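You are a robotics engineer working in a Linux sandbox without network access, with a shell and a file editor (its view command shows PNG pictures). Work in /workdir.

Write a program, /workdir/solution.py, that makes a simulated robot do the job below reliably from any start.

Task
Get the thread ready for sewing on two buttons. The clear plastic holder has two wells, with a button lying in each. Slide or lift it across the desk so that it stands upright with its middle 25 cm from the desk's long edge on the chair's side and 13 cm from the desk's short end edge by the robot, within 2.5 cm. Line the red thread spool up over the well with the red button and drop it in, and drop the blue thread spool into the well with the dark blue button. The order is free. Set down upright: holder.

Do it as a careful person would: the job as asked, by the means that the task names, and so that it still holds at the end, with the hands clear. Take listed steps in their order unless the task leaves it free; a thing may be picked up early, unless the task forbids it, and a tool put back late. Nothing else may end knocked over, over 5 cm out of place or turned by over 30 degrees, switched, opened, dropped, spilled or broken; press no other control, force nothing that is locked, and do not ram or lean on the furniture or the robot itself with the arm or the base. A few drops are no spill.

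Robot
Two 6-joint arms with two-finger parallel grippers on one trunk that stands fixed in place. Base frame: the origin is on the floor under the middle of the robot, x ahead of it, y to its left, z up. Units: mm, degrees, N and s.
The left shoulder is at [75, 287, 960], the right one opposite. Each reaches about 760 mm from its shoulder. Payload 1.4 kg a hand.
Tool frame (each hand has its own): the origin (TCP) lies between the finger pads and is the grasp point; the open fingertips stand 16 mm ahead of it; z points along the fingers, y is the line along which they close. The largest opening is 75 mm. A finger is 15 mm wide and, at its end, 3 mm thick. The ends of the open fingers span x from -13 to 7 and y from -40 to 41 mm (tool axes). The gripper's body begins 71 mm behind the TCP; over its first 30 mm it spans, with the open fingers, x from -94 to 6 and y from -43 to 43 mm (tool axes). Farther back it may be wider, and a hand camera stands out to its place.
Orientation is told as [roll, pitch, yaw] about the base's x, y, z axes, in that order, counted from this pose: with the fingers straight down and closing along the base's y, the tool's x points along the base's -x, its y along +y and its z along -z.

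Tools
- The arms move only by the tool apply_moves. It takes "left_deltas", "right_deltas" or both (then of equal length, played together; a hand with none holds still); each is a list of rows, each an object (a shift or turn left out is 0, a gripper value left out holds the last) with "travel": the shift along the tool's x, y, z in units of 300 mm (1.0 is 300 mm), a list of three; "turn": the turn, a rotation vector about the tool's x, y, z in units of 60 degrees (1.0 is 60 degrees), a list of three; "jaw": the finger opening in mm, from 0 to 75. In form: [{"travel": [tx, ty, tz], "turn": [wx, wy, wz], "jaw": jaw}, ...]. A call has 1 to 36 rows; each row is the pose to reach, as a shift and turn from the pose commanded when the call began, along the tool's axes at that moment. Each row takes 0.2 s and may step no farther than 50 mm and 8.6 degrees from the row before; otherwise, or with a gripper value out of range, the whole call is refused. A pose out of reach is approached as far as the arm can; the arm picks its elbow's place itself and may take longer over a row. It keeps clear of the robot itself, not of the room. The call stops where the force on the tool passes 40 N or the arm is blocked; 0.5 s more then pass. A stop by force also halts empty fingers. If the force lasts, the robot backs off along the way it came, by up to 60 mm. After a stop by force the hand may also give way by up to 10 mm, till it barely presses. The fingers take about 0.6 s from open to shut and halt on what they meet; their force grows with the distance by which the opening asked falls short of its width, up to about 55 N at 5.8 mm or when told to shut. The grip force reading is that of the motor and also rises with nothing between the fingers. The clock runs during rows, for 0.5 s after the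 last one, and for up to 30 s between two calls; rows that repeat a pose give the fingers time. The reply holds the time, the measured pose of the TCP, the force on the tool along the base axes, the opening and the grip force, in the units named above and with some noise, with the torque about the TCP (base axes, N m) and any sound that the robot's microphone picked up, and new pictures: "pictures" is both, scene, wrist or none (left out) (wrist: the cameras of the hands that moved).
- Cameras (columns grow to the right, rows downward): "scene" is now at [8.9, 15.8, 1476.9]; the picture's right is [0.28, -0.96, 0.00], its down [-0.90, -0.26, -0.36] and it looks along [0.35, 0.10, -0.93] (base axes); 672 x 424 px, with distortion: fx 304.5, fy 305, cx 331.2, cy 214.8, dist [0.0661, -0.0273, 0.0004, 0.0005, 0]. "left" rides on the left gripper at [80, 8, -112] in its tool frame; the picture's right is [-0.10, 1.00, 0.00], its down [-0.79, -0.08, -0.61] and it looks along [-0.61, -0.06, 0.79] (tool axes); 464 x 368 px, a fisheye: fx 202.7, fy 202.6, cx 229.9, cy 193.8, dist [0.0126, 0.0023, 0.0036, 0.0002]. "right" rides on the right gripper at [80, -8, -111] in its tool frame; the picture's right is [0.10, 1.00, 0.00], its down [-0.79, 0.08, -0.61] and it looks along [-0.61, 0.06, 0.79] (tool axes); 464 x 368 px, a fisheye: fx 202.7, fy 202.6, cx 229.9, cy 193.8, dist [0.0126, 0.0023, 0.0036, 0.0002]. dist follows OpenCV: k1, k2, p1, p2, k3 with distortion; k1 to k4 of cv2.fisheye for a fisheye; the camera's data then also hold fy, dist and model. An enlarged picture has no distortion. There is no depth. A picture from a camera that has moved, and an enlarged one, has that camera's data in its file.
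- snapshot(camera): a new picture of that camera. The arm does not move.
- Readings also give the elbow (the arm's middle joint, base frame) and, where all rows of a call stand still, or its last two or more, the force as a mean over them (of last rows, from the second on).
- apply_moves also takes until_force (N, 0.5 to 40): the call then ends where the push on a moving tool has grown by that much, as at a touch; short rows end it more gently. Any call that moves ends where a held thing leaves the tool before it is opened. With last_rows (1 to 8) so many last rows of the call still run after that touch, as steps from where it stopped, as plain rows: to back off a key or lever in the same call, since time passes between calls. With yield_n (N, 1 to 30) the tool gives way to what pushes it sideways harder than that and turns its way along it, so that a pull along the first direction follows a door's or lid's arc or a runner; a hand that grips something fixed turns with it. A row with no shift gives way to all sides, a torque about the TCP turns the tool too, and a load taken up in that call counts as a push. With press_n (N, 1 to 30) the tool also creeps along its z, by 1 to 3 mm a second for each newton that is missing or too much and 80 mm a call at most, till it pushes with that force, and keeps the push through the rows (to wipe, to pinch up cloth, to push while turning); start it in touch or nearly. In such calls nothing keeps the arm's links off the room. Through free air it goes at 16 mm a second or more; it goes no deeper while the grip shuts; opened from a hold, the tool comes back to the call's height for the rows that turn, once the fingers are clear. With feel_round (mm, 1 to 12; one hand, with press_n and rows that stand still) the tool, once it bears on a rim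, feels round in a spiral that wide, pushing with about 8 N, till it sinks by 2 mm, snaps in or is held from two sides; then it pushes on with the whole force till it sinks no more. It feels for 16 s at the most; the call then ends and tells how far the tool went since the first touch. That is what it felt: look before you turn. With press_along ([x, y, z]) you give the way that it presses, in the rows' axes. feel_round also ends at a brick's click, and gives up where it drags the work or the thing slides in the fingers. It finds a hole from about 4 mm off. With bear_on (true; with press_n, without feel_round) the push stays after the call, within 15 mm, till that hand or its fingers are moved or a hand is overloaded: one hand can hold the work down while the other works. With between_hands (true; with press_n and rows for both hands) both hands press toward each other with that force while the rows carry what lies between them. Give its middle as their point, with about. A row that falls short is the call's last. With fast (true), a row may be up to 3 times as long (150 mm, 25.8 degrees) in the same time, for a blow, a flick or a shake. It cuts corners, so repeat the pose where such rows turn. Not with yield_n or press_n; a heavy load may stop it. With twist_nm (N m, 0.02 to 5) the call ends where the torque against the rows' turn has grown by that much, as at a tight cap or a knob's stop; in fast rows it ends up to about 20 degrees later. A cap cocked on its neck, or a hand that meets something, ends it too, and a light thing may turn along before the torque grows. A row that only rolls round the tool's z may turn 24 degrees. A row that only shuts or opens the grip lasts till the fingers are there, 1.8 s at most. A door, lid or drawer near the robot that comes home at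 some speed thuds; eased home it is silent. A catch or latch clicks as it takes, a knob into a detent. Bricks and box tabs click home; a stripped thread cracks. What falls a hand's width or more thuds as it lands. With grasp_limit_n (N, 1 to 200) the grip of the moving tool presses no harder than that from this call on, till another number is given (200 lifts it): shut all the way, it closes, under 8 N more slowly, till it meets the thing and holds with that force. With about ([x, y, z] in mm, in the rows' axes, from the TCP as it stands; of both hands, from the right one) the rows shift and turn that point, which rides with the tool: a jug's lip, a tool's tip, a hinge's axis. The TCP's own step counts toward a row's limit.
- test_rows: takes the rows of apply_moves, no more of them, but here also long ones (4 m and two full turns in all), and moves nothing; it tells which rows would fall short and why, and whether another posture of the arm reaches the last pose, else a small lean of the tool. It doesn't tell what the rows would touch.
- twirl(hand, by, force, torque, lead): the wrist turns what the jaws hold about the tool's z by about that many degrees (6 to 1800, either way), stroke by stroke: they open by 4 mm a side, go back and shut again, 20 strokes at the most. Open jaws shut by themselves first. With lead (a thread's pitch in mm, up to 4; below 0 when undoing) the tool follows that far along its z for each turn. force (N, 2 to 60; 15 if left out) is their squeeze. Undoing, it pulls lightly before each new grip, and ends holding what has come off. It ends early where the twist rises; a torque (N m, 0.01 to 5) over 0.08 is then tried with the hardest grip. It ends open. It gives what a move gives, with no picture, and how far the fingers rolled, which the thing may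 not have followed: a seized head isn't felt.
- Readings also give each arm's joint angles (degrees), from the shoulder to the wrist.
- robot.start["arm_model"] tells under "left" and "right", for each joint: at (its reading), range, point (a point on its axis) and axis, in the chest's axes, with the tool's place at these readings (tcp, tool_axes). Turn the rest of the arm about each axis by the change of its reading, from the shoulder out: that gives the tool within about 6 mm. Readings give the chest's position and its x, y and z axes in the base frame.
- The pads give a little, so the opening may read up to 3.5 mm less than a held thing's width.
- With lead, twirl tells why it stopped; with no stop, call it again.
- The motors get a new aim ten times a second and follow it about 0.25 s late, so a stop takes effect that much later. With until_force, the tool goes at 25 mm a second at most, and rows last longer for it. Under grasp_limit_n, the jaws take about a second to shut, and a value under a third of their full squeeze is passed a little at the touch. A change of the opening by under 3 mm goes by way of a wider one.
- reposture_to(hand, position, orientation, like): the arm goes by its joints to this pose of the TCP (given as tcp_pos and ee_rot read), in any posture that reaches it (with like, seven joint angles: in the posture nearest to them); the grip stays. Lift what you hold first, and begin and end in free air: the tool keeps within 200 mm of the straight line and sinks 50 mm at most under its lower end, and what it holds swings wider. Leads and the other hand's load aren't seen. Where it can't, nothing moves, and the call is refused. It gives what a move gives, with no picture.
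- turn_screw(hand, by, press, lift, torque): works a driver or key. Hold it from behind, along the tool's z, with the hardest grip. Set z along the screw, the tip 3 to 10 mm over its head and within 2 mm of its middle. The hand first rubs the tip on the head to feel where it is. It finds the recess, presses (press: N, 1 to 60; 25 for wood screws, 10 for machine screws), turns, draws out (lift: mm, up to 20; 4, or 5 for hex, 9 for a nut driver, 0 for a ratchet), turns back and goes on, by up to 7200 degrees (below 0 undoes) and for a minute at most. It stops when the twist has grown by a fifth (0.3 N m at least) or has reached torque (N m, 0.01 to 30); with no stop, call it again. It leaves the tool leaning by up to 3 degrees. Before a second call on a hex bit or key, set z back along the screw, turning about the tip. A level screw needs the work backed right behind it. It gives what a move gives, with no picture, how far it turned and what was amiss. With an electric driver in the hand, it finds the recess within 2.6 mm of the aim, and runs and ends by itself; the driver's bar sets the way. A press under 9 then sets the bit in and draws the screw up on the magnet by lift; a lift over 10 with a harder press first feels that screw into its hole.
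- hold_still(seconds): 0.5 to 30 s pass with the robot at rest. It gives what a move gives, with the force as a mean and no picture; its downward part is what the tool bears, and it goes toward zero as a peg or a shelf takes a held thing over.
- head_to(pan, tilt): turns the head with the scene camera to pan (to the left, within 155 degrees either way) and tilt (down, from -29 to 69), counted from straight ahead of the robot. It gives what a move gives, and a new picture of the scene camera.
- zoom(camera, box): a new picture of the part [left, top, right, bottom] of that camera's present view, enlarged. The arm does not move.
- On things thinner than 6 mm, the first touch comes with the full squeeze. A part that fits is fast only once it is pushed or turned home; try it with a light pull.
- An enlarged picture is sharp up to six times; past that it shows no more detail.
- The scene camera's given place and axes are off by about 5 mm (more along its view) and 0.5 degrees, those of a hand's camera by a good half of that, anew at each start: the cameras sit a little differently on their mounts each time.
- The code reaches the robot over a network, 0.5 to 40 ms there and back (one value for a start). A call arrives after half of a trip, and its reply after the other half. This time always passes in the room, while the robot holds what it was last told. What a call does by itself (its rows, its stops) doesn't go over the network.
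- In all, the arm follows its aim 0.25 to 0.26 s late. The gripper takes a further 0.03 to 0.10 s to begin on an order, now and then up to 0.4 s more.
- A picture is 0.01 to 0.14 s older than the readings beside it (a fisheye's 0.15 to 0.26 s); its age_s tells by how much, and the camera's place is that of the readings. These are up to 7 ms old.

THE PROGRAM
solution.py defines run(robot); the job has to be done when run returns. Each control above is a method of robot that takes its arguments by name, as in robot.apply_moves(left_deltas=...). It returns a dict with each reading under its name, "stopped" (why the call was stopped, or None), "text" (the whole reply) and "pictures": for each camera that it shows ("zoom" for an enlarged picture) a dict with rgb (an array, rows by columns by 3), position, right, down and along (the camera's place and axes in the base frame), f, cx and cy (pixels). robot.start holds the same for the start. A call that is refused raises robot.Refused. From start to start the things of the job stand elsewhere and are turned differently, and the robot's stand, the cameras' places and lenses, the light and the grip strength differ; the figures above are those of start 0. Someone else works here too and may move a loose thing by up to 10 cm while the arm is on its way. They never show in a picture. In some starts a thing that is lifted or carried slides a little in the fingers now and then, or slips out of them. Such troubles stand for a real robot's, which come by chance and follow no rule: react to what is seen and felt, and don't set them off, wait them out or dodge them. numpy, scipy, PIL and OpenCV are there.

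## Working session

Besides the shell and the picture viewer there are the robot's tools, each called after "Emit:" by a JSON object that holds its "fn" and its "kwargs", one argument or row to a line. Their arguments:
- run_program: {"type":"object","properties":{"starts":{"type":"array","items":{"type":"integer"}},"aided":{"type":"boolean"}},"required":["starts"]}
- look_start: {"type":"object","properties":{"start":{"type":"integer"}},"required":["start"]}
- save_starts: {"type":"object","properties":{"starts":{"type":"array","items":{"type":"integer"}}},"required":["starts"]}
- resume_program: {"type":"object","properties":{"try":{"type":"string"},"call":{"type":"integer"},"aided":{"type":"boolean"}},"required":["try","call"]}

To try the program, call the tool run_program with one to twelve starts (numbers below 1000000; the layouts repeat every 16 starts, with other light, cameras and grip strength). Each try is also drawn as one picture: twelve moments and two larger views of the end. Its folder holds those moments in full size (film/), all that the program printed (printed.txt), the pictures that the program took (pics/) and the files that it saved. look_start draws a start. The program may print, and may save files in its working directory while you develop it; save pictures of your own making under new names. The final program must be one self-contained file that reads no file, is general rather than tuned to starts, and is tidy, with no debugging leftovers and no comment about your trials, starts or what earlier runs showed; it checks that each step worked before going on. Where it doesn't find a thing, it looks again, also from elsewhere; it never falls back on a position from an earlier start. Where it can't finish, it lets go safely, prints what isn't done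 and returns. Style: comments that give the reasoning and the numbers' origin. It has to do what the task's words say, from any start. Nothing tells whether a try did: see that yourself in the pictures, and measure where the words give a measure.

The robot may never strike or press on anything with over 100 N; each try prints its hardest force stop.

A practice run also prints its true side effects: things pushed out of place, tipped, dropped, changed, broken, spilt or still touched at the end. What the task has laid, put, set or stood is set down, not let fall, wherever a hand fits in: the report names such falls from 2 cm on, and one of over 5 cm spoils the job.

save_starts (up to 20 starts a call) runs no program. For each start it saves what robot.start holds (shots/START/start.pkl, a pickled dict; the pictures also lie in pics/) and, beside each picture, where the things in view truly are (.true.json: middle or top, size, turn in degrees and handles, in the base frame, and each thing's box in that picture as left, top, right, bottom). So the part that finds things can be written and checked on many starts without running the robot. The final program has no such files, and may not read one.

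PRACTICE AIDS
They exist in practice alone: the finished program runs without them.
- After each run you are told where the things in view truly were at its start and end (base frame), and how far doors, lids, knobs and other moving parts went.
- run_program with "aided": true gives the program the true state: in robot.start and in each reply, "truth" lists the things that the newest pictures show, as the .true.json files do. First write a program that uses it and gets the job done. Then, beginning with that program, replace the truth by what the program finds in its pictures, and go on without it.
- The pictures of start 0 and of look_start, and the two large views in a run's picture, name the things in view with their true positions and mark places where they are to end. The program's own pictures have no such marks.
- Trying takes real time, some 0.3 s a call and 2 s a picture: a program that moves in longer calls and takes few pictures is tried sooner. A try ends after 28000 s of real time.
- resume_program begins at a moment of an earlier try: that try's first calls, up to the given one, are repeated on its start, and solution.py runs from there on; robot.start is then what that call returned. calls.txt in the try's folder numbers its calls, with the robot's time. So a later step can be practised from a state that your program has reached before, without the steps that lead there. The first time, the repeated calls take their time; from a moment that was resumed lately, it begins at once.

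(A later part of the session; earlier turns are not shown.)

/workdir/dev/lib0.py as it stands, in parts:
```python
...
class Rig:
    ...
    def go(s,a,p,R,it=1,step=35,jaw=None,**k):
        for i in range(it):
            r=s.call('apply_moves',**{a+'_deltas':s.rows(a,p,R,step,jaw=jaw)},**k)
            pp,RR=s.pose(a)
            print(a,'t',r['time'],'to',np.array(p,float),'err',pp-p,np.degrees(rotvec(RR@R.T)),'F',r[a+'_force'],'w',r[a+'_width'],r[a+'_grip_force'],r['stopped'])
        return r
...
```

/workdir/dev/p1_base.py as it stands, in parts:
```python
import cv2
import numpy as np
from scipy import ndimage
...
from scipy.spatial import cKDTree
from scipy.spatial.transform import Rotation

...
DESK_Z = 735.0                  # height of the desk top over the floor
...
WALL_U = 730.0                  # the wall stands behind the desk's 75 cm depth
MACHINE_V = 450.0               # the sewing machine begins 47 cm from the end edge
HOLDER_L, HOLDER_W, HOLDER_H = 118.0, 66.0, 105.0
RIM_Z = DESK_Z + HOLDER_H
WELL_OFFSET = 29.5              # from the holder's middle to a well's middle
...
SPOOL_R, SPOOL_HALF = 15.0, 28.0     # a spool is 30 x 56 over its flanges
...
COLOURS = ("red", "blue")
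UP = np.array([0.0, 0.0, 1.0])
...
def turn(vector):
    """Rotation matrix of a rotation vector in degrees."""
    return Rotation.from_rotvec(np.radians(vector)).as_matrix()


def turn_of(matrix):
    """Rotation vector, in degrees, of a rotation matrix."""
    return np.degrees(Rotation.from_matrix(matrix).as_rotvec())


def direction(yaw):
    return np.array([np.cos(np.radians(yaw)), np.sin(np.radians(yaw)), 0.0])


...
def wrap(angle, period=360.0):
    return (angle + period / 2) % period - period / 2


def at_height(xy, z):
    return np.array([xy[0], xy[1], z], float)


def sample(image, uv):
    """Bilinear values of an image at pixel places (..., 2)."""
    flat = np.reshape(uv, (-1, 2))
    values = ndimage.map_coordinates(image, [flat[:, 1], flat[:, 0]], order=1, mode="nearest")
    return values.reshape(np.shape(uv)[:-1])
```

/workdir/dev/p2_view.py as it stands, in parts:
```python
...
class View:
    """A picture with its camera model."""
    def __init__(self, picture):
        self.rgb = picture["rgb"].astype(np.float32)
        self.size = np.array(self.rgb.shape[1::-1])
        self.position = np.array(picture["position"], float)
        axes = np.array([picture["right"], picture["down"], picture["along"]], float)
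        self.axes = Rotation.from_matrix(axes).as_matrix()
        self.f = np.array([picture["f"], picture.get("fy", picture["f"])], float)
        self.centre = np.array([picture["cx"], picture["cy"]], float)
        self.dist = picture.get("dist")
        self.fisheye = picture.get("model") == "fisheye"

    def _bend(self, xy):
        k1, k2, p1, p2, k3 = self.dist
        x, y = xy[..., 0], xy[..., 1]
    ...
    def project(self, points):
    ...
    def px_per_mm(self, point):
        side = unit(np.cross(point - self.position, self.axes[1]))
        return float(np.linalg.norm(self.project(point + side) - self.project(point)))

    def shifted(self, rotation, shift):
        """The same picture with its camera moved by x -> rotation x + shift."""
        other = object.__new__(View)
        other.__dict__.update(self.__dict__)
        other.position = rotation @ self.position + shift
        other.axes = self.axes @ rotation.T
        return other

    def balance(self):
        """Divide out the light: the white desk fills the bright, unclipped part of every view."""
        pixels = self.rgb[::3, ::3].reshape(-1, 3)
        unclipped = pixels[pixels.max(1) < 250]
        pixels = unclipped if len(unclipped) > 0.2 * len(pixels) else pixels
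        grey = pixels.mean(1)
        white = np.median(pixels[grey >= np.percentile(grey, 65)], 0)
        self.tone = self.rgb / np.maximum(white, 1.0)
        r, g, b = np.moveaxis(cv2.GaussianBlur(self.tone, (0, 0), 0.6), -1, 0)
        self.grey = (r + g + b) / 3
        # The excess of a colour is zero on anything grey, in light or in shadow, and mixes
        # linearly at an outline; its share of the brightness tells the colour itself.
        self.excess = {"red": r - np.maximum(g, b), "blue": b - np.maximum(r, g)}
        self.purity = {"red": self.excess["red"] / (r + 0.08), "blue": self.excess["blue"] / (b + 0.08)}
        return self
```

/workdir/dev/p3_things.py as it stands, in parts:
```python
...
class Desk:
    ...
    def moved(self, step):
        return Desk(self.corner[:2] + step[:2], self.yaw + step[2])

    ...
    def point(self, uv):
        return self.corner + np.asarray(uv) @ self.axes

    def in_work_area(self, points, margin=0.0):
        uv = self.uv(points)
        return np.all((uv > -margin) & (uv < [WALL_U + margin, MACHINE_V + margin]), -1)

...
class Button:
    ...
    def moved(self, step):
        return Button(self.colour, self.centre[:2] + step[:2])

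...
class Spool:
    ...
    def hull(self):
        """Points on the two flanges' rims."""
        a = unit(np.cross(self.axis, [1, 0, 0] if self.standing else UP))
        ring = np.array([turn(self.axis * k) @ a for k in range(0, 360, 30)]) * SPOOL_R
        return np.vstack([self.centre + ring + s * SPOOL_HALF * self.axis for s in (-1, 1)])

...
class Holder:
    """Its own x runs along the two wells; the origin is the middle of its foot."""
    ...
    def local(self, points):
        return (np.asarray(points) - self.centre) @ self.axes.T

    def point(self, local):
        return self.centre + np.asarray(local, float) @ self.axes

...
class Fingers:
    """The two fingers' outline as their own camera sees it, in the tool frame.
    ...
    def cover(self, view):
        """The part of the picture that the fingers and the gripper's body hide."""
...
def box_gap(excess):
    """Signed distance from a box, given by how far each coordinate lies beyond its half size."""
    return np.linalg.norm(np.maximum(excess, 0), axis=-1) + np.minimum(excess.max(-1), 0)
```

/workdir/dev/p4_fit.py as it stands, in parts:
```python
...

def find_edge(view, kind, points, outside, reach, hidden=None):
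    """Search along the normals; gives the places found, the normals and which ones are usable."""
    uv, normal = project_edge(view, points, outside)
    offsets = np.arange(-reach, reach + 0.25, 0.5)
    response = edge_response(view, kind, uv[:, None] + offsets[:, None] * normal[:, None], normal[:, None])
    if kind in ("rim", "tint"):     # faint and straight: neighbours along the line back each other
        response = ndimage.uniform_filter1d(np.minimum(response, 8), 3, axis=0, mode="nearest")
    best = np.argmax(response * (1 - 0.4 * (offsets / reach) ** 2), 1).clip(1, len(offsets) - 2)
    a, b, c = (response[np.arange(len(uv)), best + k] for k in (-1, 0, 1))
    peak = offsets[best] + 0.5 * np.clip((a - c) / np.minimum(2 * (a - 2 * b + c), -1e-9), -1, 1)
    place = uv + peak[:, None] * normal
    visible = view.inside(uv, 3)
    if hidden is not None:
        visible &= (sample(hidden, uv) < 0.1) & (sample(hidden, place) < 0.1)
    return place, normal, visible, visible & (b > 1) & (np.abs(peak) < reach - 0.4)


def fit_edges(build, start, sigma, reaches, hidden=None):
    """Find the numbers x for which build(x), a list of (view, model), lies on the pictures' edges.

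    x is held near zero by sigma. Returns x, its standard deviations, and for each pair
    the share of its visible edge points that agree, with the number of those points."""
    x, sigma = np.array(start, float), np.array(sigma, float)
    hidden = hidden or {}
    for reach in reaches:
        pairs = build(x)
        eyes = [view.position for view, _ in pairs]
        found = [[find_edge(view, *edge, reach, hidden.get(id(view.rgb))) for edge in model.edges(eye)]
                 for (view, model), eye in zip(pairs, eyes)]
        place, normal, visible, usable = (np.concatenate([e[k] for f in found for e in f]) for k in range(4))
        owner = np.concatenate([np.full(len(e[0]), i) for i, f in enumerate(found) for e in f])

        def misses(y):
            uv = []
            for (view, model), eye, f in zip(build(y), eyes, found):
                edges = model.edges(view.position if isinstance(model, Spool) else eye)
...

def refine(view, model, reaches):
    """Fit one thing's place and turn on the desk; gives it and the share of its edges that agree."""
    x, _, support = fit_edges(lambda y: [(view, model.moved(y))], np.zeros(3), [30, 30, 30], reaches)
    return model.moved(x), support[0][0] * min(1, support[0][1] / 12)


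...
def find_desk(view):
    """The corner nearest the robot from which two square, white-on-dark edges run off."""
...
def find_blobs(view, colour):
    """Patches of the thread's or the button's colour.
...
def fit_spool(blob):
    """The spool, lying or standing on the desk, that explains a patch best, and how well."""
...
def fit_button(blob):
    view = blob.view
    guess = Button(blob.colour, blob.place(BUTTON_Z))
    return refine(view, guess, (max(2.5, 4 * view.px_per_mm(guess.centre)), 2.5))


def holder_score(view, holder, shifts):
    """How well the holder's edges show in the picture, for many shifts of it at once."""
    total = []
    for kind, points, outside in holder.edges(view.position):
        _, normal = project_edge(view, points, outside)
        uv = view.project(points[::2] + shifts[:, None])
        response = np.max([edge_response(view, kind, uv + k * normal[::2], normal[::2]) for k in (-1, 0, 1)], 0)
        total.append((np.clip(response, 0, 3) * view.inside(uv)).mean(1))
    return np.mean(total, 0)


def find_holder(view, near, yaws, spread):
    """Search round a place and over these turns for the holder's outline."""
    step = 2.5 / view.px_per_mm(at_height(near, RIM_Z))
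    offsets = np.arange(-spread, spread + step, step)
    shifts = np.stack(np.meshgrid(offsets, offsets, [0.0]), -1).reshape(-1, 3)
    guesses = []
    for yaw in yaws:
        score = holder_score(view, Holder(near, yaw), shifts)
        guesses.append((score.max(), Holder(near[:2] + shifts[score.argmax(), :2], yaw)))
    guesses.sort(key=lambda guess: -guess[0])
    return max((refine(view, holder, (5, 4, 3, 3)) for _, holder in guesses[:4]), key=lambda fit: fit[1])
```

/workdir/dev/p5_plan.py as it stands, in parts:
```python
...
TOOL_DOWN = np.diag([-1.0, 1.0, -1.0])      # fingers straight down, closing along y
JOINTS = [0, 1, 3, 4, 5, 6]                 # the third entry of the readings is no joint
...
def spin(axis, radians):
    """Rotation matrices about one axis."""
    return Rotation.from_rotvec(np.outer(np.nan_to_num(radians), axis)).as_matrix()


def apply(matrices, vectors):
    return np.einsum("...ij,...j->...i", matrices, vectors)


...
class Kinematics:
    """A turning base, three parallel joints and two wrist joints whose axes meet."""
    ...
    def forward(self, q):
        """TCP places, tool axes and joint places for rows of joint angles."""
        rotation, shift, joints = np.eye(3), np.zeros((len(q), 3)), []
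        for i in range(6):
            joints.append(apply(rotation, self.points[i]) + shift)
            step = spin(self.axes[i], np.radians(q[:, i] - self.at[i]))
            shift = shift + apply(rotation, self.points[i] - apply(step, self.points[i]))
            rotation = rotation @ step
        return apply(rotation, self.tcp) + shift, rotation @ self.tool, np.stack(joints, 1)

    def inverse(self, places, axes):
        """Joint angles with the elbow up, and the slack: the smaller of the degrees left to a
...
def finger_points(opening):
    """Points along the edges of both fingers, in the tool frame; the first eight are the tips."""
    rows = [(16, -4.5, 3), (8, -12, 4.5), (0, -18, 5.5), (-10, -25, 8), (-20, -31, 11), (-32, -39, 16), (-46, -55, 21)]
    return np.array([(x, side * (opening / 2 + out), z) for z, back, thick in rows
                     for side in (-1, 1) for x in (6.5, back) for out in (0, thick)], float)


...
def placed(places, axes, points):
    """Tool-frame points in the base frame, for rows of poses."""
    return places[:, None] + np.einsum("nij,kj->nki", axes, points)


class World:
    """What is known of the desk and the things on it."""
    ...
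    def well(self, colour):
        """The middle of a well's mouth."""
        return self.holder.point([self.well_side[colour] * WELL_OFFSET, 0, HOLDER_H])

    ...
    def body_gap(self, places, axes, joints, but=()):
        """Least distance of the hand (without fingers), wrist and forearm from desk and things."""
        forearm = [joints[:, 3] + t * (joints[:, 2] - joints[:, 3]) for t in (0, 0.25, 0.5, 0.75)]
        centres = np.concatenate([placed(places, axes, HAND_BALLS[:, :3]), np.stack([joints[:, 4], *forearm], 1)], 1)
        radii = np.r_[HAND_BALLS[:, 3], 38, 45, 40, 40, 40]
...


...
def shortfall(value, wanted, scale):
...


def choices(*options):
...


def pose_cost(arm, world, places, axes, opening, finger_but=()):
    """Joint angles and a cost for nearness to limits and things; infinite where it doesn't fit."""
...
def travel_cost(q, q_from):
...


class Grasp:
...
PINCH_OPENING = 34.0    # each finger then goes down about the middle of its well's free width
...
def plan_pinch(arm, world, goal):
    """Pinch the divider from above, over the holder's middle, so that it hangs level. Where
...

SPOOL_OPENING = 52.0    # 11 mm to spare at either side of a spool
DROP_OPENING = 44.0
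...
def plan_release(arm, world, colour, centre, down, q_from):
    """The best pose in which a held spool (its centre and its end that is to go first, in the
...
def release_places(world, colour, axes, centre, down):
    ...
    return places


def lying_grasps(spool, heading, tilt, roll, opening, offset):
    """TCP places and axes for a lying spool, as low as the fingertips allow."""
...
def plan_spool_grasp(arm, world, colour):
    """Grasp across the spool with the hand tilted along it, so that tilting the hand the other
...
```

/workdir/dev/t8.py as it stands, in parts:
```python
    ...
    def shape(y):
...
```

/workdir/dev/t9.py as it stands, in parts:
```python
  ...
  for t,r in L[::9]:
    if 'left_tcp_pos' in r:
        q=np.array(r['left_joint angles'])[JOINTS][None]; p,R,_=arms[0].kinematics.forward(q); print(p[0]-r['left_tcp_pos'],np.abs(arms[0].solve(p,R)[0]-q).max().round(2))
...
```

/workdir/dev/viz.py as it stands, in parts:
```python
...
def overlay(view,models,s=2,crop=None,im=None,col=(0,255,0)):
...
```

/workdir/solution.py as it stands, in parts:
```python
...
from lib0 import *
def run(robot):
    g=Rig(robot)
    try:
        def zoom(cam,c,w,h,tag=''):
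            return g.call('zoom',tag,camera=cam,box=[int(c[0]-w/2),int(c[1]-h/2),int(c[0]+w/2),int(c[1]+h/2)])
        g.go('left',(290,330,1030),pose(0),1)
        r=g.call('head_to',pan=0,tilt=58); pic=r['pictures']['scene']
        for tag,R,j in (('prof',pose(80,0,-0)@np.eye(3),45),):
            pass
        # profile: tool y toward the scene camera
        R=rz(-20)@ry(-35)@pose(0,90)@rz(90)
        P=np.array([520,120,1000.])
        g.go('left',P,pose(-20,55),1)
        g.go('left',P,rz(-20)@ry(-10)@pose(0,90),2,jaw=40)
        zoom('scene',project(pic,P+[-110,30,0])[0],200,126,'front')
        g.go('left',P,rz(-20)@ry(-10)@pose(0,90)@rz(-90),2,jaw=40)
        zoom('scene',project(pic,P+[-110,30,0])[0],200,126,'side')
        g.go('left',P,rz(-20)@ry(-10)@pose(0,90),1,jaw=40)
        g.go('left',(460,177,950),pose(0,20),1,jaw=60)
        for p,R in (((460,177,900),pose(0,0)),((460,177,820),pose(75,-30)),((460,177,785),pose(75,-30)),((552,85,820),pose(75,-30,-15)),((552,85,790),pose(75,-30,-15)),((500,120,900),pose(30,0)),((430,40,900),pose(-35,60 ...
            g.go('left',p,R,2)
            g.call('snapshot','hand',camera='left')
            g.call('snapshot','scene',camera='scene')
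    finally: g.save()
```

```bash
cd /workdir/dev; python3 - <<'E'
s=open('p5_plan.py').read()
s=s.replace("SPOOL_OPENING = 52.0    # 11 mm to spare at either side of a spool","SPOOL_OPENING = 48.0    # 9 mm to spare at either side of a spool")
s+='''

def plan_fetch_grasp(arm, world, colour):
    """Any hold on a lying spool, across it or by its ends, that will do to put it elsewhere."""
    spool, best = world.spools[colour], Grasp(arm, np.inf, None, None, None, None)
    for quarters, opening in (((0, 180), SPOOL_OPENING), ((90, 270), 75.0)):
        quarter, skew, tilt, roll = choices(quarters, (0, -8, 8), range(-30, 51, 10), range(-12, 13, 4))
        places, axes, back, wrap_round = lying_grasps(spool, spool.yaw + quarter + skew, tilt, roll, opening,
                                                      -np.interp(tilt, (-30, 20, 50), (5, 3, 6)))
        q, cost = pose_cost(arm, world, places, axes, opening, [spool])
        cost += np.where((wrap_round > 4) & (arm.solve(places + 40 * back, axes)[1] > 2),
                         shortfall(wrap_round, 12, 3), np.inf)
        cost += (skew / 6) ** 2 + ((tilt - 15) / 25) ** 2 + travel_cost(q, arm.joints())
        i = np.argmin(cost)
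        if cost[i] < best.cost:
            best = Grasp(arm, cost[i], places[i], axes[i], back[i], opening)
    return best


def plan_fetch_spot(grasp, arms, world, colour):
    """The nearest free place and turn for a spool from which it is easily taken to its well.
    Gives the pose in which the fetching hand sets it down there, or None."""
    spool = world.spools[colour]
    u, v, swing = choices(range(110, 451, 35), range(110, 351, 35), range(-90, 91, 30))
    spots = world.desk.point(np.c_[u, v]) + SPOOL_R * UP
    swings = spin(UP, np.radians(swing))
    places, axes = spots + apply(swings, grasp.place - spool.centre), swings @ grasp.axes
    trial = copy.copy(world)
    trial.spools = {c: s for c, s in world.spools.items() if c != colour}
    free = np.minimum(trial.gap(spots), np.linalg.norm(spots - world.goal(), axis=1) - 40) > 62
    cost = pose_cost(grasp.arm, trial, places, axes, grasp.opening)[1]
    cost += np.where(free, np.linalg.norm(spots - spool.centre, axis=1) / 40 + np.abs(swing) / 30, np.inf)
    best = (np.inf, None)
    for i in np.argsort(cost)[:min(60, np.isfinite(cost).sum())]:
        if cost[i] < best[0]:
            trial.spools[colour] = Spool(colour, spots[i], swings[i] @ spool.axis)
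            total = cost[i] + 1.5 * min(plan_spool_grasp(arm, trial, colour).cost for arm in arms)
            if total < best[0]:
                best = (total, Grasp(grasp.arm, total, places[i], axes[i], swings[i] @ grasp.back, grasp.opening))
    return best[1]


def plan_holder_path(world, goal):
    """Corners of a way across the desk that keeps the holder's foot clear of the other things,
    or None if there is none."""
    holder = world.holder
    things = np.vstack([world.clutter, *[spool.hull() for spool in world.spools.values()]])
    things = np.vstack([holder.local(things)[:, :2], [1e4, 1e4]])

    def gaps(a, b):
        shifts = holder.local(np.linspace(a, b, int(np.linalg.norm(b - a) / 8) + 2))[:, None, :2]
        return box_gap(np.abs(things - shifts) - [HOLDER_L / 2, HOLDER_W / 2]).min(1)

    least = min(gaps(holder.centre, holder.centre)[0], gaps(goal, goal)[0], 12) - 1.5
    best = (np.inf, None)
    for via in [goal, *world.desk.point(np.c_[tuple(choices(range(100, 620, 30), range(60, 340, 30)))])]:
        length = np.linalg.norm(via - holder.centre) + np.linalg.norm(goal - via) + 30 * (via is not goal)
        if length < best[0]:
            gap = np.r_[gaps(holder.centre, via), gaps(via, goal)]
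            cost = length + 2 * np.maximum(28 - gap, 0).sum()
            if gap.min() > least and cost < best[0]:
                best = (cost, [goal] if via is goal else [via, goal])
    return best[1]
'''
open('p5_plan.py','w').write(s)
s=open('p1_base.py').read()
s=s.replace('import cv2\n','import copy\n\nimport cv2\n')
open('p1_base.py','w').write(s)
s=open('p2_view.py').read()
s=s.replace('''        other = object.__new__(View)
        other.__dict__.update(self.__dict__)
''','''        other = copy.copy(self)
''').replace('''        self.fisheye = picture.get("model") == "fisheye"
''','''        self.fisheye = picture.get("model") == "fisheye"
        self.hidden = np.zeros(self.rgb.shape[:2], np.float32)      # 1 where the own hand is in the way
        self._balance()
''').replace('def balance(self)','def _balance(self)').replace('''"blue": self.excess["blue"] / (b + 0.08)}
        return self
''','''"blue": self.excess["blue"] / (b + 0.08)}
''')
open('p2_view.py','w').write(s)
s=open('p4_fit.py').read()
s=s.replace('reach, hidden=None)','reach)').replace('reaches, hidden=None)','reaches)').replace('    hidden = hidden or {}\n','').replace(', hidden.get(id(view.rgb)))',')')
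s=s.replace('''    visible = view.inside(uv, 3)
    if hidden is not None:
        visible &= (sample(hidden, uv) < 0.1) & (sample(hidden, place) < 0.1)
''','''    visible = view.inside(uv, 3) & (sample(view.hidden, uv) < 0.1) & (sample(view.hidden, place) < 0.1)
''')
open('p4_fit.py','w').write(s)
E
cat > p6_arm.py <<'E'
from p5_plan import *
from dbg import *
#--8<--
# ---------------------------------------------------------------- moving an arm
class Trouble(Exception):
    """A step didn't go as planned; the job goes on from a new look at the desk."""


class Link:
    """The robot's controls, with the latest readings kept."""

    def __init__(self, robot):
        self.robot, self.readings = robot, robot.start

    def call(self, name, **arguments):
        reply = getattr(self.robot, name)(**arguments)
        D.reply(name, arguments, reply)  #DBG
        if "left_tcp_pos" in reply:
            self.readings = reply
        return reply


class Arm:
    """The motors' readings are up to 10 mm and 6 degrees off the true hand. That error is measured
    with the hand's camera; all poses that go in and out of the methods here are true ones."""
    GUARD_N = 20    # just over the 15 N that the joints' friction can feign

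    def __init__(self, link, side):
        self.link, self.side = link, side
        self.kinematics = Kinematics(link.robot.start, side)
        self.error = np.zeros(6)    # turn (degrees) and shift (mm) from the read hand to the true one
        self.mount = None           # how far the camera sits from its stated place, in the tool frame
        self.load = None            # the Spool in the fingers, in the tool frame
        self.parked = None

    def reading(self, name):
        return self.link.readings[f"{self.side}_{name}"]

    def joints(self):
        return np.array(self.reading("joint angles"))[JOINTS]

    def read_pose(self):
        axes = Rotation.from_euler("xyz", self.reading("ee_rot"), degrees=True).as_matrix() @ TOOL_DOWN
        return np.array(self.reading("tcp_pos")), axes

    def pose(self, error=None):
        error = self.error if error is None else error
        place, axes = self.read_pose()
        return place + error[3:6], turn(error[:3]) @ axes

    def solve(self, places, axes):
        return self.kinematics.inverse(places - self.error[3:], turn(-self.error[:3]) @ axes)

    def follow(self, places, axes, pace, jaw=None, **options):
        """Move as this row of read poses does from its first one, easing in and out.
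        At pace 1 a row is 40 mm or 7 degrees, four fifths of what is allowed."""
        turns = Rotation.from_matrix(axes)
        steps = np.maximum(np.linalg.norm(np.diff(places, axis=0), axis=1) / 40,
                           np.degrees((turns[:-1].inv() * turns[1:]).magnitude()) / 7) / pace
        length = np.r_[0, np.cumsum(steps + 1e-6)]
        count = int(np.ceil(length[-1])) + (length[-1] > 1) * 2
        strides = np.minimum(np.minimum(np.arange(1, count + 1), np.arange(count, 0, -1)), 3.0)
        marks = np.minimum(np.r_[0, np.cumsum(strides)] / strides.sum() * length[-1], length[-1])
        places = np.array([np.interp(marks, length, c) for c in places.T]).T
        axes = Slerp(length, turns)(marks).as_matrix()
        self.parked = None
        for first in range(0, count, 34):
            rows = [{"travel": list(axes[first].T @ (places[i] - places[first]) / 300),
                     "turn": list(turn_of(axes[first].T @ axes[i]) / 60), **({} if jaw is None else {"jaw": jaw})}
                    for i in range(first + 1, min(first + 34, count) + 1)]
            # One row more at rest, since the arm follows a quarter of a second late.
            reply = self.link.call("apply_moves", **{f"{self.side}_deltas": rows + rows[-1:]}, **options)
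            if reply["stopped"]:
                raise Trouble(f"the {self.side} arm stopped: {reply['stopped']}")

    def move(self, place, axes, pace=0.6, **options):
        """Go straight to a pose."""
        now, axes_now = self.read_pose()
        self.follow(np.array([now, place - self.error[3:]]), np.array([axes_now, turn(-self.error[:3]) @ axes]),
                    pace, **options)

    def shift(self, vector, pace=0.6, **options):
        place, axes = self.pose()
        self.move(place + vector, axes, pace, **options)

    def settle(self, place, axes, tolerance=2.0, **options):
        """The soft joints stop some mm short or beyond; ask for the rest till the readings agree."""
        for attempt in range(6):
            now, axes_now = self.pose()
            miss, twist = place - now, turn_of(axes @ axes_now.T)
            if np.linalg.norm(miss) < tolerance and np.linalg.norm(twist) < 1.5:
                break
            gain = 1.0 if attempt == 0 else 0.8
            self.move(now + gain * miss, turn(gain * twist) @ axes_now, **options)

    def grip(self, opening, force=None):
        """Open or shut the fingers and give the opening that they reach."""
        options = {} if force is None else {"grasp_limit_n": force}
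        self.link.call("apply_moves", **{f"{self.side}_deltas": [{"jaw": opening}] * 3}, **options)
        return self.reading("width")

    def path_gaps(self, q, world):
        """Least distance of arm, fingers and load from everything, along rows of joint angles."""
        places, axes, joints = self.kinematics.forward(q)
        places, axes = places + self.error[3:], turn(self.error[:3]) @ axes
        points = finger_points(self.reading("width"))
        points = placed(places, axes, points if self.load is None else np.vstack([points, self.load.hull()]))
        gaps = np.minimum(world.gap(points), points[..., 2] - DESK_Z).min(1)
        return np.minimum(gaps, world.body_gap(places, axes, joints))

    def travel(self, goal, world, pace=0.9, **options):
        """Go to these joint angles, leaning the shoulder back on the way as far as it takes to
        pass over things with 25 mm to spare (or with what there is at the two ends)."""
        t = np.linspace(0, 1, 61)[:, None]
        best = (-np.inf, None)
        for lift in (0, 4, 8, 12, 17, 23, 30, 40):
            q = self.joints() + t * (goal - self.joints())
            q[:, 1:2] -= lift * np.minimum(1, 4 * np.minimum(t, 1 - t))
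            gaps = np.full(len(q), 99.0) if world is None else self.path_gaps(q, world)
            spare = gaps.min() - min(25, gaps[0], gaps[-1])
            if spare > best[0] + 1:
                best = (spare, q, gaps)
            if spare > -1.5:
                break
        spare, q, gaps = best
        D.log("travel", self.side, goal, "lift", lift, "spare", spare, "gaps", gaps[0], gaps.min(), gaps[-1])  #DBG
        if spare < -1.5 and gaps.min() < 8:
            raise Trouble(f"no free way for the {self.side} arm")
        self.follow(*self.kinematics.forward(q)[:2], pace, **options)

    def travel_to(self, place, axes, world, **options):
        q, slack = self.solve(place[None], axes[None])
        if slack[0] < 0:
            raise Trouble(f"out of the {self.side} arm's reach")
        self.travel(q[0], world, **options)

    def park(self, world, swing=25):
        """Hand up and drawn in at the robot's side, out of the head camera's view of the desk."""
        if self.parked != swing:
            self.travel(np.array([-swing, 0, 90, 80, 90, -swing], float), world)
            self.parked = swing

    def look(self):
        """A picture of the hand's camera, with the camera placed in the tool frame."""
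        view = View(self.link.call("snapshot", camera=self.side)["pictures"][self.side])
        place, axes = self.read_pose()
        view, fingers = view.shifted(axes.T, -axes.T @ place), Fingers(self.reading("width"))
        if self.mount is None and self.reading("width") > 25 and self.load is None:
            shift, _, support = fit_edges(lambda x: [(view.shifted(np.eye(3), x), fingers)],
                                          np.zeros(3), [3, 3, 3], (9, 6, 4, 3))
            D.log("mount", shift, support)  #DBG
            self.mount = shift if support[0][0] > 0.65 else None
        if self.mount is not None:
            view = view.shifted(np.eye(3), self.mount)
        view.hidden = fingers.cover(view)
        return view


# ---------------------------------------------------------------- where the hand truly is
def locate_hand(arm, world, target, view):
    """Fit the hand's pose so that desk edges, holder, buttons and spools lie where its camera
    shows them. The target of the next step may lie some mm off its known place and is fitted too.
    Gives the target as now seen and the view in the base frame."""
    groups = [[world.desk], [world.holder, *world.buttons.values()], *[[s] for s in world.spools.values()]]
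    things = [(k, thing) for k, group in enumerate(groups) for thing in group]
    aim = next(k for k, thing in things if thing is target)
    # The head camera places things within about 1.5 mm of each other.
    sigma = np.r_[4, 4, 4, 8, 8, 8, 1.5, 1.5, 0.3, np.tile([1.5, 1.5, 1.5], len(groups) - 1)]
    sigma[6 + 3 * aim:9 + 3 * aim] = 5

    def camera(x):
        place, axes = arm.pose(x)
        return view.shifted(axes, place)

    def build(x):
        seen = camera(x)
        return [(seen, thing.moved(x[6 + 3 * k:9 + 3 * k])) for k, thing in things]

    # Colour patches bring the guess within the few pixels from which edges can be followed.
    guess, matches = camera(arm.error), []
    blobs = {colour: find_blobs(guess, colour) for colour in COLOURS}
    for k, thing in things:
        if isinstance(thing, (Spool, Button)) and guess.inside(guess.project(thing.centre), 0):
            low, high = (250, 1700) if isinstance(thing, Spool) else (40, 600)
            near = [(np.linalg.norm(b.uv - guess.project(thing.centre)), i) for i, b in enumerate(blobs[thing.colour])
                    if low < b.area(thing.centre) < high and sample(view.hidden, b.uv) < 0.5]
            if near and min(near)[0] < 50:      # 6 degrees and 10 mm at 150 mm make 35 px
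                matches.append((k, thing.centre, blobs[thing.colour][min(near)[1]].uv))
    starts = [arm.error]
    for subset in (matches, [m for m in matches if m[0] == aim], [m for m in matches if m[0] != aim]):
        if subset:
            points, pixels = np.array([m[1] for m in subset]), np.array([m[2] for m in subset])
            starts.append(least_squares(
                lambda x: np.r_[(camera(x).project(points) - pixels).ravel() / 3, (x - arm.error) / sigma[:6]],
                arm.error, loss="soft_l1").x)
    best = None
    for start in starts[1:2] + starts[:1] + starts[2:]:
        x, spread, support = fit_edges(build, np.r_[start, np.zeros(len(sigma) - 6)], sigma, (10, 7, 5, 3, 3))
        own = next(s for (_, thing), s in zip(things, support) if thing is target)
        score = sum(share * min(count, 30) for share, count in support) + own[0] * min(own[1], 30)
        if best is None or score > best[0]:
            best = (score, x, spread, own, support)
        if all(share > 0.7 or count == 0 for share, count in support) and own[0] > 0.8 and support[0][1] > 10:
            break
    _, x, spread, own, support = best
    D.fix(arm, x, spread, support, build(x), aim)  #DBG
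    if own[0] < 0.55 or own[1] < 14 or np.abs(x[:3]).max() > 12 or np.abs(x[3:6]).max() > 30:
        raise Trouble("the hand's camera doesn't show the thing where it was")
    arm.error = x[:6]
    return target.moved(x[6 + 3 * aim:9 + 3 * aim]), camera(x)


def locate_load(arm, view):
    """Fit the held spool anew: between the pads it can slide and swing, but only in their plane."""
    load = arm.load

    def build(x):
        return [(view, Spool(load.colour, load.centre + [x[0], x[1], x[2]], turn([0, x[3], 0]) @ load.axis))]

    fits = [fit_edges(build, [0, 0, 0, swing], [6, 1, 6, 15], (12, 8, 5, 3, 3)) for swing in (0, -20, 20)]
    x, spread, support = max(fits, key=lambda fit: fit[2][0][1] - np.abs(fit[0][3]) / 10)
    D.load(arm, x, spread, support, build(x))  #DBG
    if support[0][0] < 0.5 or support[0][1] < 8:
        raise Trouble(f"the {load.colour} spool doesn't show between the fingers as it should")
    arm.load = build(x)[0][1]
    outline = cv2.convexHull(np.round(view.project(arm.load.hull())).astype(np.int32))
    cv2.fillPoly(view.hidden, [outline], 1.0)
E
sed -i 's/^from scipy.spatial.transform import Rotation$/from scipy.spatial.transform import Rotation, Slerp/' p1_base.py
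cat > p7_job.py <<'E'
from p6_arm import *
#--8<--
# ---------------------------------------------------------------- the head camera's survey
class Head:
    def __init__(self, link):
        self.link, self.wide = link, None

    def aim(self, pan, tilt):
        self.wide = View(self.link.call("head_to", pan=pan, tilt=tilt)["pictures"]["scene"])

    def zoom(self, points):
        """An enlarged picture that holds these points."""
        uv, size = self.wide.project(points), self.wide.size
        middle = (uv.min(0) + uv.max(0)) / 2
        half = size / 2 * np.clip((np.ptp(uv, axis=0) / size).max(), 1 / 5.5, 1)
        middle = np.clip(middle, half, size - half)
        box = [int(round(c)) for c in (*(middle - half), *(middle + half))]
        return View(self.link.call("zoom", camera="scene", box=box)["pictures"]["zoom"])

    def tiles(self, desk):
        """The work area in two overlapping pictures, enlarged about twice: its far and near part."""
        grid = desk.point(np.c_[tuple(choices(np.linspace(-20, WALL_U, 16), np.linspace(-20, MACHINE_V, 11)))])
        rows = self.wide.project(grid)[:, 1]
        middle, overlap = (rows.min() + rows.max()) / 2, 0.1 * np.ptp(rows)
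        return [self.zoom(grid[rows < middle + overlap]), self.zoom(grid[rows > middle - overlap])]


def find_clutter(tiles, world):
    """Points on whatever else lies on the desk: places much darker in some colour than their surroundings."""
    uv = np.stack(np.meshgrid(np.arange(12, WALL_U, 2.0), np.arange(12, MACHINE_V, 2.0), indexing="ij"), -1)
    points = world.desk.point(uv) + 5 * UP
    top = np.ones(uv.shape[:2] + (3,), np.float32)
    for view in tiles:
        pixels = view.project(points)
        shown = view.inside(pixels)
        top[shown] = np.stack([sample(view.tone[..., c], pixels[shown]) for c in range(3)], -1)
    top = np.clip(top * 170, 1, 255).astype(np.uint8)
    dark = ndimage.binary_opening((top / cv2.medianBlur(top, 41)).min(-1) < 0.66, np.ones((2, 2)))
    dark[1::2], dark[:, 1::2] = False, False
    points = points[dark]
    # Leave out the holder and the spools: all that the camera sees through or right beside them.
    eye = tiles[0].position
    sights = points[:, None] + (eye - points)[:, None] * np.linspace(0, 0.14, 20)[:, None]
    own = [(world.holder.gap(points) < 6) | (world.holder.gap(sights[:, :12]).min(1) < 0) & bool(world.loaded)]
    own += [spool.gap(sights).min(1) < 12 for spool in world.spools.values()]
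    return points[~np.any(own, 0)]


def find_holder_near(head, world, buttons, blobs):
    """The holder is too faint to search the whole desk for; it is sought round what lies in it.
    Gives it with the enlarged picture that shows it."""
    guesses = []
    if len(buttons) == 2:
        red, blue = buttons["red"].centre, buttons["blue"].centre
        yaw = np.degrees(np.arctan2(*(blue - red)[1::-1]))
        guesses.append([((red + blue) / 2, yaw + k, 19) for k in range(-39, 40, 3)])
    if world.holder is not None:
        guesses.append([(world.holder.centre, world.holder.yaw + k, 16) for k in range(-12, 13, 3)])
    for seed in [b.centre for b in buttons.values()] + [b.place(DESK_Z + 25) for b in blobs]:
        guesses.append([(seed + WELL_OFFSET * direction(yaw), yaw, 19) for yaw in range(0, 360, 4)])
    for guess in guesses:
        corners = np.vstack([np.vstack(Holder(centre, yaw).corners()) for centre, yaw, _ in guess])
        view = head.zoom(np.vstack([corners + [14, 14, 0], corners - [14, 14, 0]]))
        holder, support = search_holder(view, guess)
        D.log("holder search", holder.centre, holder.yaw, support)  #DBG
        if support > 0.68:
            if world.holder is not None:    # keep its ends told apart as they were
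                holder = Holder(holder.centre, world.holder.yaw + wrap(holder.yaw - world.holder.yaw, 180))
            return holder, view
    return None, None


def survey(head, world):
    """Find the holder, its buttons, the spools and the clutter anew."""
    tiles = head.tiles(world.desk)
    x, _, _ = fit_edges(lambda y: [(view, world.desk.moved(y)) for view in tiles], np.zeros(3), [9, 9, 2], (8, 4, 3))
    world.desk = world.desk.moved(x)
    spools, buttons, others = {}, {}, []
    for view in tiles:
        for blob in find_blobs(view, "red") + find_blobs(view, "blue"):
            centre = blob.place(DESK_Z + 15)
            area = blob.area(centre)    # a button shows up to 380 square mm, a spool's thread 400 to 1300
            if not (world.desk.in_work_area(centre, 5) and view.inside(blob.pixels, 3).all() and 60 < area < 2200):
                continue
            found, (thing, support) = (spools, fit_spool(blob)) if area > 380 else (buttons, fit_button(blob))
            D.log("blob", blob.colour, centre, round(area), round(blob.purity, 2), type(thing).__name__, thing.centre, support)  #DBG
            if support > max(0.55, found.get(blob.colour, (0,))[0]):
                found[blob.colour] = (support, thing)
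            if area > 300:
                others.append(blob)
    world.spools, world.buttons, world.loaded = {c: s for c, (_, s) in spools.items()}, {}, {}
    holder, view = find_holder_near(head, world, {c: b for c, (_, b) in buttons.items()}, others)
    if holder is None:
        return False
    world.holder = holder
    # A spool that lies on the desk has its middle at least its radius away from the holder.
    world.spools = {c: s for c, s in world.spools.items() if holder.gap(s.centre) > 6}
    for colour in COLOURS:
        inside = [b for b in find_blobs(view, colour) if holder.gap(b.place(DESK_Z + 20)) < 0]
        area = sum(b.area(holder.centre) for b in inside)
        fits = [fit_button(b) for b in inside if b.area(holder.centre) > 30]
        button, support = max(fits, key=lambda fit: fit[1], default=(None, 0))
        D.log("in holder", colour, round(area), support)  #DBG
        if support > 0.6 and area < 430:
            world.buttons[colour] = button
        elif area > 300 and colour not in world.spools:
            world.loaded[colour] = max(inside, key=lambda b: len(b.pixels))
    for colour, button in world.buttons.items():
        side = int(np.sign(holder.local(button.centre)[0]))
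        world.well_side = {c: side if c == colour else -side for c in COLOURS}
    world.clutter = find_clutter(tiles, world)
    D.survey(world, tiles, view)  #DBG
    return bool(world.well_side)


# ---------------------------------------------------------------- the job
GOAL_TOLERANCE = 12.0       # half of the 25 mm allowed; the other half is for the camera's error
HOLDER_GRIP_N, SPOOL_GRIP_N = 40, 35
DIRECT_COST = 9.0           # a dearer grasp is at the edge of reach or hemmed in: fetch the spool first


class Job:
    def __init__(self, robot):
        self.link = Link(robot)
        self.arms = [Arm(self.link, side) for side in ("left", "right")]
        self.head = Head(self.link)
        self.world = None

    # -- looking
    def look(self):
        """Clear the view and survey the desk; if something is missing, look again another way."""
        for swing, pan, tilt in ((25, 0, 60), (55, 12, 64), (55, -14, 52)):
            for arm in self.arms:
                if self.world is None and arm.pose()[0][2] < 1000:     # nothing is known yet: up first
                    arm.shift((1020 - arm.pose()[0][2]) * UP)
                arm.park(self.world, swing)
            self.head.aim(pan, tilt)
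            desk = self.world.desk if self.world and pan == 0 else find_desk(self.head.wide)
            if desk is not None:
                self.world = self.world or World(desk)
                self.world.desk = desk
                if survey(self.head, self.world) and len(self.world.spools) + len(self.world.loaded) == 2:
                    return True
        return self.world is not None and self.world.holder is not None and bool(self.world.well_side)

    def sight_holder(self, arm, view=None):
        self.world.holder, seen = locate_hand(arm, self.world, self.world.holder, view or arm.look())
        return seen

    def sight_spool(self, arm, colour):
        self.world.spools[colour], _ = locate_hand(arm, self.world, self.world.spools[colour], arm.look())

    def approach(self, grasp, heights, sight, replan):
        """Come down on a thing in stages; at each, see where hand and thing are and plan again."""
        arm = grasp.arm
        for height in heights:
            for back_off in (height, 0.75 * height, 0.5 * height):     # at full stretch there is less room above
                place = grasp.place + back_off * grasp.back
                if arm.solve(place[None], grasp.axes[None])[1][0] > 1:
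                    break
            if np.linalg.norm(place - arm.pose()[0]) > 60 or np.linalg.norm(turn_of(grasp.axes @ arm.pose()[1].T)) > 15:
                arm.travel_to(place, grasp.axes, self.world, jaw=grasp.opening)
            arm.settle(place, grasp.axes, 3.0, jaw=grasp.opening)
            sight()
            grasp = replan()
            D.grasp(grasp)  #DBG
            if not np.isfinite(grasp.cost):
                raise Trouble("no grasp is left from here")
        return grasp

    def close_in(self, grasp, sight, target):
        """The last way down. The fingers shut only once the camera has shown them in place."""
        arm, origin = grasp.arm, target().centre
        arm.settle(grasp.place + 22 * grasp.back, grasp.axes, 3.0)
        arm.move(grasp.place + 4 * grasp.back, grasp.axes, 0.3, until_force=arm.GUARD_N)
        for _ in range(3):
            arm.settle(grasp.place + target().centre - origin, grasp.axes, 1.8, pace=0.3)
            sight()
            miss = grasp.place + target().centre - origin - arm.pose()[0]
            D.log("miss", miss)  #DBG
            if np.linalg.norm(miss[:2]) < 3 and abs(miss[2]) < 2.5:
                return
        if np.linalg.norm(miss) > 6:
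            raise Trouble("the fingers don't get to their place")

    # -- the holder
    def holder_miss(self):
        return float(np.linalg.norm(self.world.holder.centre - self.world.goal()))

    def move_holder(self):
        world, goal = self.world, self.world.goal()
        grasp = min((plan_pinch(arm, world, goal) for arm in self.arms), key=lambda g: g.cost)
        D.grasp(grasp)  #DBG
        if not np.isfinite(grasp.cost):
            raise Trouble("the holder is out of reach")
        arm = grasp.arm
        grasp = self.approach(grasp, (75, 50), lambda: self.sight_holder(arm), lambda: plan_pinch(arm, world, goal))
        self.close_in(grasp, lambda: self.sight_holder(arm), lambda: world.holder)
        width = arm.grip(0, HOLDER_GRIP_N)
        D.log("pinch width", width, arm.reading("grip_force"))  #DBG
        self.sight_holder(arm)
        place, axes = arm.pose()
        hold = place - world.holder.centre
        # Carry it just clear of the desk: should it slip, it then only drops a centimetre.
        path, lift = plan_holder_path(world, goal), 12.0
        if path is None:
            path, lift = [goal], 42.0
        D.log("path", path, lift)  #DBG
        arm.settle(place + lift * UP, axes, 3.0, pace=0.3)
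        D.shot(self, arm)  #DBG
        here = world.holder.centre
        for corner in path:
            # In stretches, because the hand's height drifts by some mm as the arm folds.
            for stop in np.linspace(here, corner, int(np.linalg.norm(corner - here) / 110) + 2)[1:]:
                arm.move(stop + hold + lift * UP, axes, 0.4)
                D.log("carry", arm.pose()[0] - stop - hold, arm.reading("width"), arm.reading("force"))  #DBG
            here = corner
        arm.settle(goal + hold + lift * UP, axes, 3.0, pace=0.3)
        D.shot(self, arm)  #DBG
        for k in range(8):  #DBG
            arm.shift(-3 * UP, 0.2)  #DBG
            D.log("down", arm.pose()[0] - goal - hold, arm.reading("width"), arm.reading("force"))  #DBG
        D.shot(self, arm)  #DBG
        arm.grip(PINCH_OPENING)
        world.holder = Holder(goal, world.holder.yaw)
        arm.shift(65 * UP, 0.4)

    # -- the spools
    def pick_spool(self, grasp, colour, replan):
        world, arm = self.world, grasp.arm
        grasp = self.approach(grasp, (65, 35), lambda: self.sight_spool(arm, colour), replan)
        self.close_in(grasp, lambda: self.sight_spool(arm, colour), lambda: world.spools[colour])
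        width = arm.grip(0, SPOOL_GRIP_N)
        D.log("spool width", width, arm.reading("grip_force"))  #DBG
        if not grasp.opening - 30 < width < grasp.opening - 12:
            raise Trouble(f"the fingers missed the {colour} spool")
        (place, axes), spool = arm.pose(), world.spools.pop(colour)
        # Shutting has centred the spool and squared it to the pads.
        axis = axes.T @ spool.axis
        axis *= [0, 1, 0] if abs(axis[1]) > 0.7 else [1, 0, 1]
        arm.load = Spool(colour, axes.T @ (spool.centre - place) * [1, 0, 1], axis * np.sign(axis[2] + 1e-6))
        return grasp, spool

    def fetch_spool(self, colour):
        """Put a spool that can't be taken well where it lies down at a better place."""
        world = self.world
        grasp = min((plan_fetch_grasp(arm, world, colour) for arm in self.arms), key=lambda g: g.cost)
        spot = plan_fetch_spot(grasp, self.arms, world, colour) if np.isfinite(grasp.cost) else None
        if spot is None:
            return False
        D.grasp(grasp); D.grasp(spot)  #DBG
        arm, first = grasp.arm, grasp
        grasp, spool = self.pick_spool(grasp, colour, lambda: plan_fetch_grasp(arm, world, colour))
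        axes = spot.axes @ first.axes.T @ arm.pose()[1]
        place = at_height(spot.place, arm.pose()[0][2])
        arm.shift(22 * grasp.back, 0.3)
        arm.travel_to(place + 22 * UP, axes, world, pace=0.5)
        arm.settle(place + 8 * UP, axes, 3.0, pace=0.3)
        arm.settle(place - 2 * UP, axes, 2.5, pace=0.2)
        D.shot(self, arm)  #DBG
        arm.grip(grasp.opening)
        arm.load = None
        arm.shift(55 * UP, 0.4)
        return True

    def load_spool(self, colour, may_fetch):
        world = self.world
        grasp = min((plan_spool_grasp(arm, world, colour) for arm in self.arms), key=lambda g: g.cost)
        D.grasp(grasp)  #DBG
        if grasp.cost > DIRECT_COST and may_fetch and not world.spools[colour].standing and self.fetch_spool(colour):
            return
        if not np.isfinite(grasp.cost):
            raise Trouble(f"the {colour} spool is out of reach")
        arm = grasp.arm
        grasp, _ = self.pick_spool(grasp, colour, lambda: plan_spool_grasp(arm, world, colour))
        arm.shift(30 * grasp.back, 0.4)
        locate_load(arm, arm.look())
        release = plan_release(arm, world, colour, arm.load.centre, arm.load.axis, arm.joints())
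        D.grasp(release)  #DBG
        arm.travel_to(release.place + 45 * UP, release.axes, world, pace=0.7)
        axes = release.axes
        for height in (45, 30, 0, 0):
            place = release_places(world, colour, axes[None], arm.load.centre, arm.load.axis)[0]
            arm.settle(place + height * UP, axes, 2.5, pace=0.3)
            view = arm.look()
            locate_load(arm, view)
            self.sight_holder(arm, view)
            D.log("release miss", release_places(world, colour, axes[None], arm.load.centre, arm.load.axis)[0] - arm.pose()[0], arm.pose()[1] @ arm.load.axis)  #DBG
        D.shot(self, arm)  #DBG
        arm.grip(DROP_OPENING)
        arm.load = None
        arm.shift(45 * UP, 0.5)
        D.shot(self, arm)  #DBG

    def work(self):
        for _ in range(10):
            if not self.look():
                return
            world = self.world
            try:
                if self.holder_miss() > GOAL_TOLERANCE:
                    self.move_holder()
                elif world.spools:
                    self.load_spool(next(iter(world.spools)), True)
                else:
                    return
            except Trouble as trouble:
                D.log("TROUBLE", trouble)  #DBG
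                for arm in self.arms:
                    if arm.parked is None:
                        arm.grip(max(arm.reading("width"), 40))
                        arm.load = None
                        arm.shift(60 * UP, 0.4)


def run(robot):
    D.begin(robot)  #DBG
    job = Job(robot)
    try:  #DBG
        job.work()
    finally:  #DBG
        D.end(job)  #DBG
E
python3 - <<'E'
s=open('/workdir/dev/p4_fit.py').read()
a=s.index('def find_holder')
s=s[:a]+'''def search_holder(view, guesses):
    """Search for the holder's outline round each guess (middle, yaw, mm to either side)."""
    step = 2.5 / view.px_per_mm(at_height(guesses[0][0], RIM_Z))
    peaks = []
    for centre, yaw, spread in guesses:
        offsets = np.arange(-spread, spread + step, step)
        shifts = np.stack(np.meshgrid(offsets, offsets, [0.0]), -1).reshape(-1, 3)
        score = holder_score(view, Holder(centre, yaw), shifts)
        peaks.append((score.max(), Holder(centre + shifts[score.argmax()], yaw)))
    peaks.sort(key=lambda peak: -peak[0])
    return max((refine(view, holder, (5, 4, 3, 3)) for _, holder in peaks[:4]), key=lambda fit: fit[1])
'''
open('/workdir/dev/p4_fit.py','w').write(s)
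E
cat > dbg.py <<'E'
import numpy as np, pickle, cv2, os, time
from scipy.spatial.transform import Rotation
import sys; sys.path.insert(0,'/workdir/dev')
from viz import overlay, grid
np.set_printoptions(precision=1,suppress=True,linewidth=220)
def f(x):
    if isinstance(x,(float,np.floating)): return '%.2f'%x
    if isinstance(x,(list,tuple)): return '['+' '.join(f(v) for v in x)+']'
    return str(x)
class Dbg:
    def begin(s,robot):
        s.out=open('dbg.txt','w'); s.n=0; s.t=0; s.replies=[]; s.truth=None; s.k=0; s.states=[]
    def log(s,*a):
        if not hasattr(s,'out'): print(*[f(v) for v in a]); return
        print('%3d %5.1f'%(s.n,s.t),*[f(v) for v in a],file=s.out,flush=True)
    def reply(s,name,args,r):
        s.n+=1; s.t=r.get('time',s.t)
        q=dict(r); q['pictures']={c:{**p,'rgb':cv2.imencode('.png',p['rgb'])[1]} for c,p in r.get('pictures',{}).items()}
        s.replies.append((name,args,q))
        if r.get('stopped'): s.log('STOP',r['stopped'])
        extra=[l for l in r['text'].split('\n') if any(w in l.lower() for w in('sound','heard','short','thud','slip'))]
        if extra: s.log('TEXT',extra)
        if r.get('truth'):
            T=[(t['name'][:6],t['centre'],t.get('yaw'),t.get('tilt')) for t in r['truth'] if t['name'] in('case holder','thread spool')]
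            if T!=s.truth: s.log('TRUTH',' '.join('%s%s y%s t%s'%(n,[int(v) for v in c],y,t) for n,c,y,t in T)); s.truth=T
    def save(s,tag,im):
        if hasattr(s,'out'): cv2.imwrite('d%03d_%s.jpg'%(s.n,tag),im,[1,88])
    def fix(s,arm,x,spread,support,pairs,aim):
        s.log('fix',arm.side[0],x[:3],x[3:6],'sd',spread[3:6],'tgt',x[6+3*aim:9+3*aim],' '.join('%s%.1f/%d'%(type(m).__name__[0],a,b) for (v,m),(a,b) in zip(pairs,support)))
        s.save('fix',overlay(pairs[0][0],[m for v,m in pairs],1))
    def load(s,arm,x,spread,support,pairs):
        m=pairs[0][1]; s.log('load',x,'sd',spread,support,m.centre,np.degrees(np.arctan2(m.axis[0],m.axis[2])))
        s.save('load',overlay(pairs[0][0],[m],2)[160:560,260:660])
    def survey(s,w,tiles,view):
        s.log('survey desk',w.desk.corner,w.desk.yaw,'holder',w.holder.centre,w.holder.yaw,w.desk.uv(w.holder.centre),'sides',w.well_side,'buttons',list(w.buttons),'loaded',list(w.loaded),'spools',[(c,p.centre,'st' if p.standing else p.yaw) for c,p in w.spools.items()],'clutter',len(w.clutter))
        ims=[]
        for v in tiles+[view]:
            im=overlay(v,[w.desk,w.holder,*w.buttons.values(),*w.spools.values()],1)
            for u in v.project(w.clutter): cv2.circle(im,(int(u[0]),int(u[1])),1,(255,0,255),-1)
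            ims.append(im)
        ims.append(view.rgb[...,::-1].astype(np.uint8))
        s.save('survey',grid(ims,2))
    def grasp(s,g):
        if g is None or not np.isfinite(g.cost): s.log('grasp none'); return
        a=Rotation.from_matrix(g.axes@np.diag([-1.,1,-1])).as_euler('yxz',degrees=True); q,sl=g.arm.solve(g.place[None],g.axes[None])
        s.log(f'grasp {g.arm.side[0]} c{g.cost:.1f} h{a[2]:.0f} t{-a[0]:.0f} r{a[1]:.0f} slack{sl[0]:.0f} open{g.opening:.0f}',g.place)
    def shot(s,job,arm):
        if not os.path.exists('/workdir/dev/SHOTS'): return
        a=job.head.zoom(arm.pose()[0]+np.array([[-90,-120,-60],[90,120,0.]])).rgb[...,::-1]
        b=job.link.call('snapshot',camera=arm.side)['pictures'][arm.side]['rgb'][...,::-1]
        s.save('shot',np.hstack([a[27:395,100:572].astype(np.uint8),b]))
    def end(s,job):
        pickle.dump(s.replies,open('replies.pkl','wb'))
D=Dbg()
E
cat > build.py <<'E'
import sys,re,glob
final=len(sys.argv)>1
out=[]
for i,fn in enumerate(sorted(glob.glob('/workdir/dev/p[0-9]_*.py'))):
    s=open(fn).read()
    if '#--8<--\n' in s: s=s.split('#--8<--\n',1)[1]
    out.append(s.rstrip('\n'))
    if i==0 and not final: out.append("import sys; sys.path.insert(0,'/workdir/dev')\nfrom dbg import D")
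s='\n\n\n'.join(out)+'\n'
if final: s=''.join(l for l in s.splitlines(True) if not l.rstrip().endswith('#DBG'))
else: s+='''

_run=run
def run(robot):
    D.begin(robot)
    try: _run(robot)
    finally: D.end(None)
'''
compile(s,'solution','exec'); open('/workdir/solution.py','w').write(s); print(len(s.splitlines()),'lines')
E
python3 - <<'E'
s=open('/workdir/dev/p7_job.py').read()
s=s[:s.index('def run(robot)')]+'''def run(robot):
    Job(robot).work()
'''
open('/workdir/dev/p7_job.py','w').write(s)
E
touch SHOTS; python3 build.py; python3 t9.py | tail -3
```

```text
1422 lines
13 l -- | r c3.8 h45 t45 r0 s12 0.1
14 l c12.9 h-45 t50 r-0 s17 | r c0.9 h45 t35 r0 s20 0.1
15 l c0.5 h-135 t20 r0 s22 | r c0.4 h45 t20 r0 s63 0.2
```

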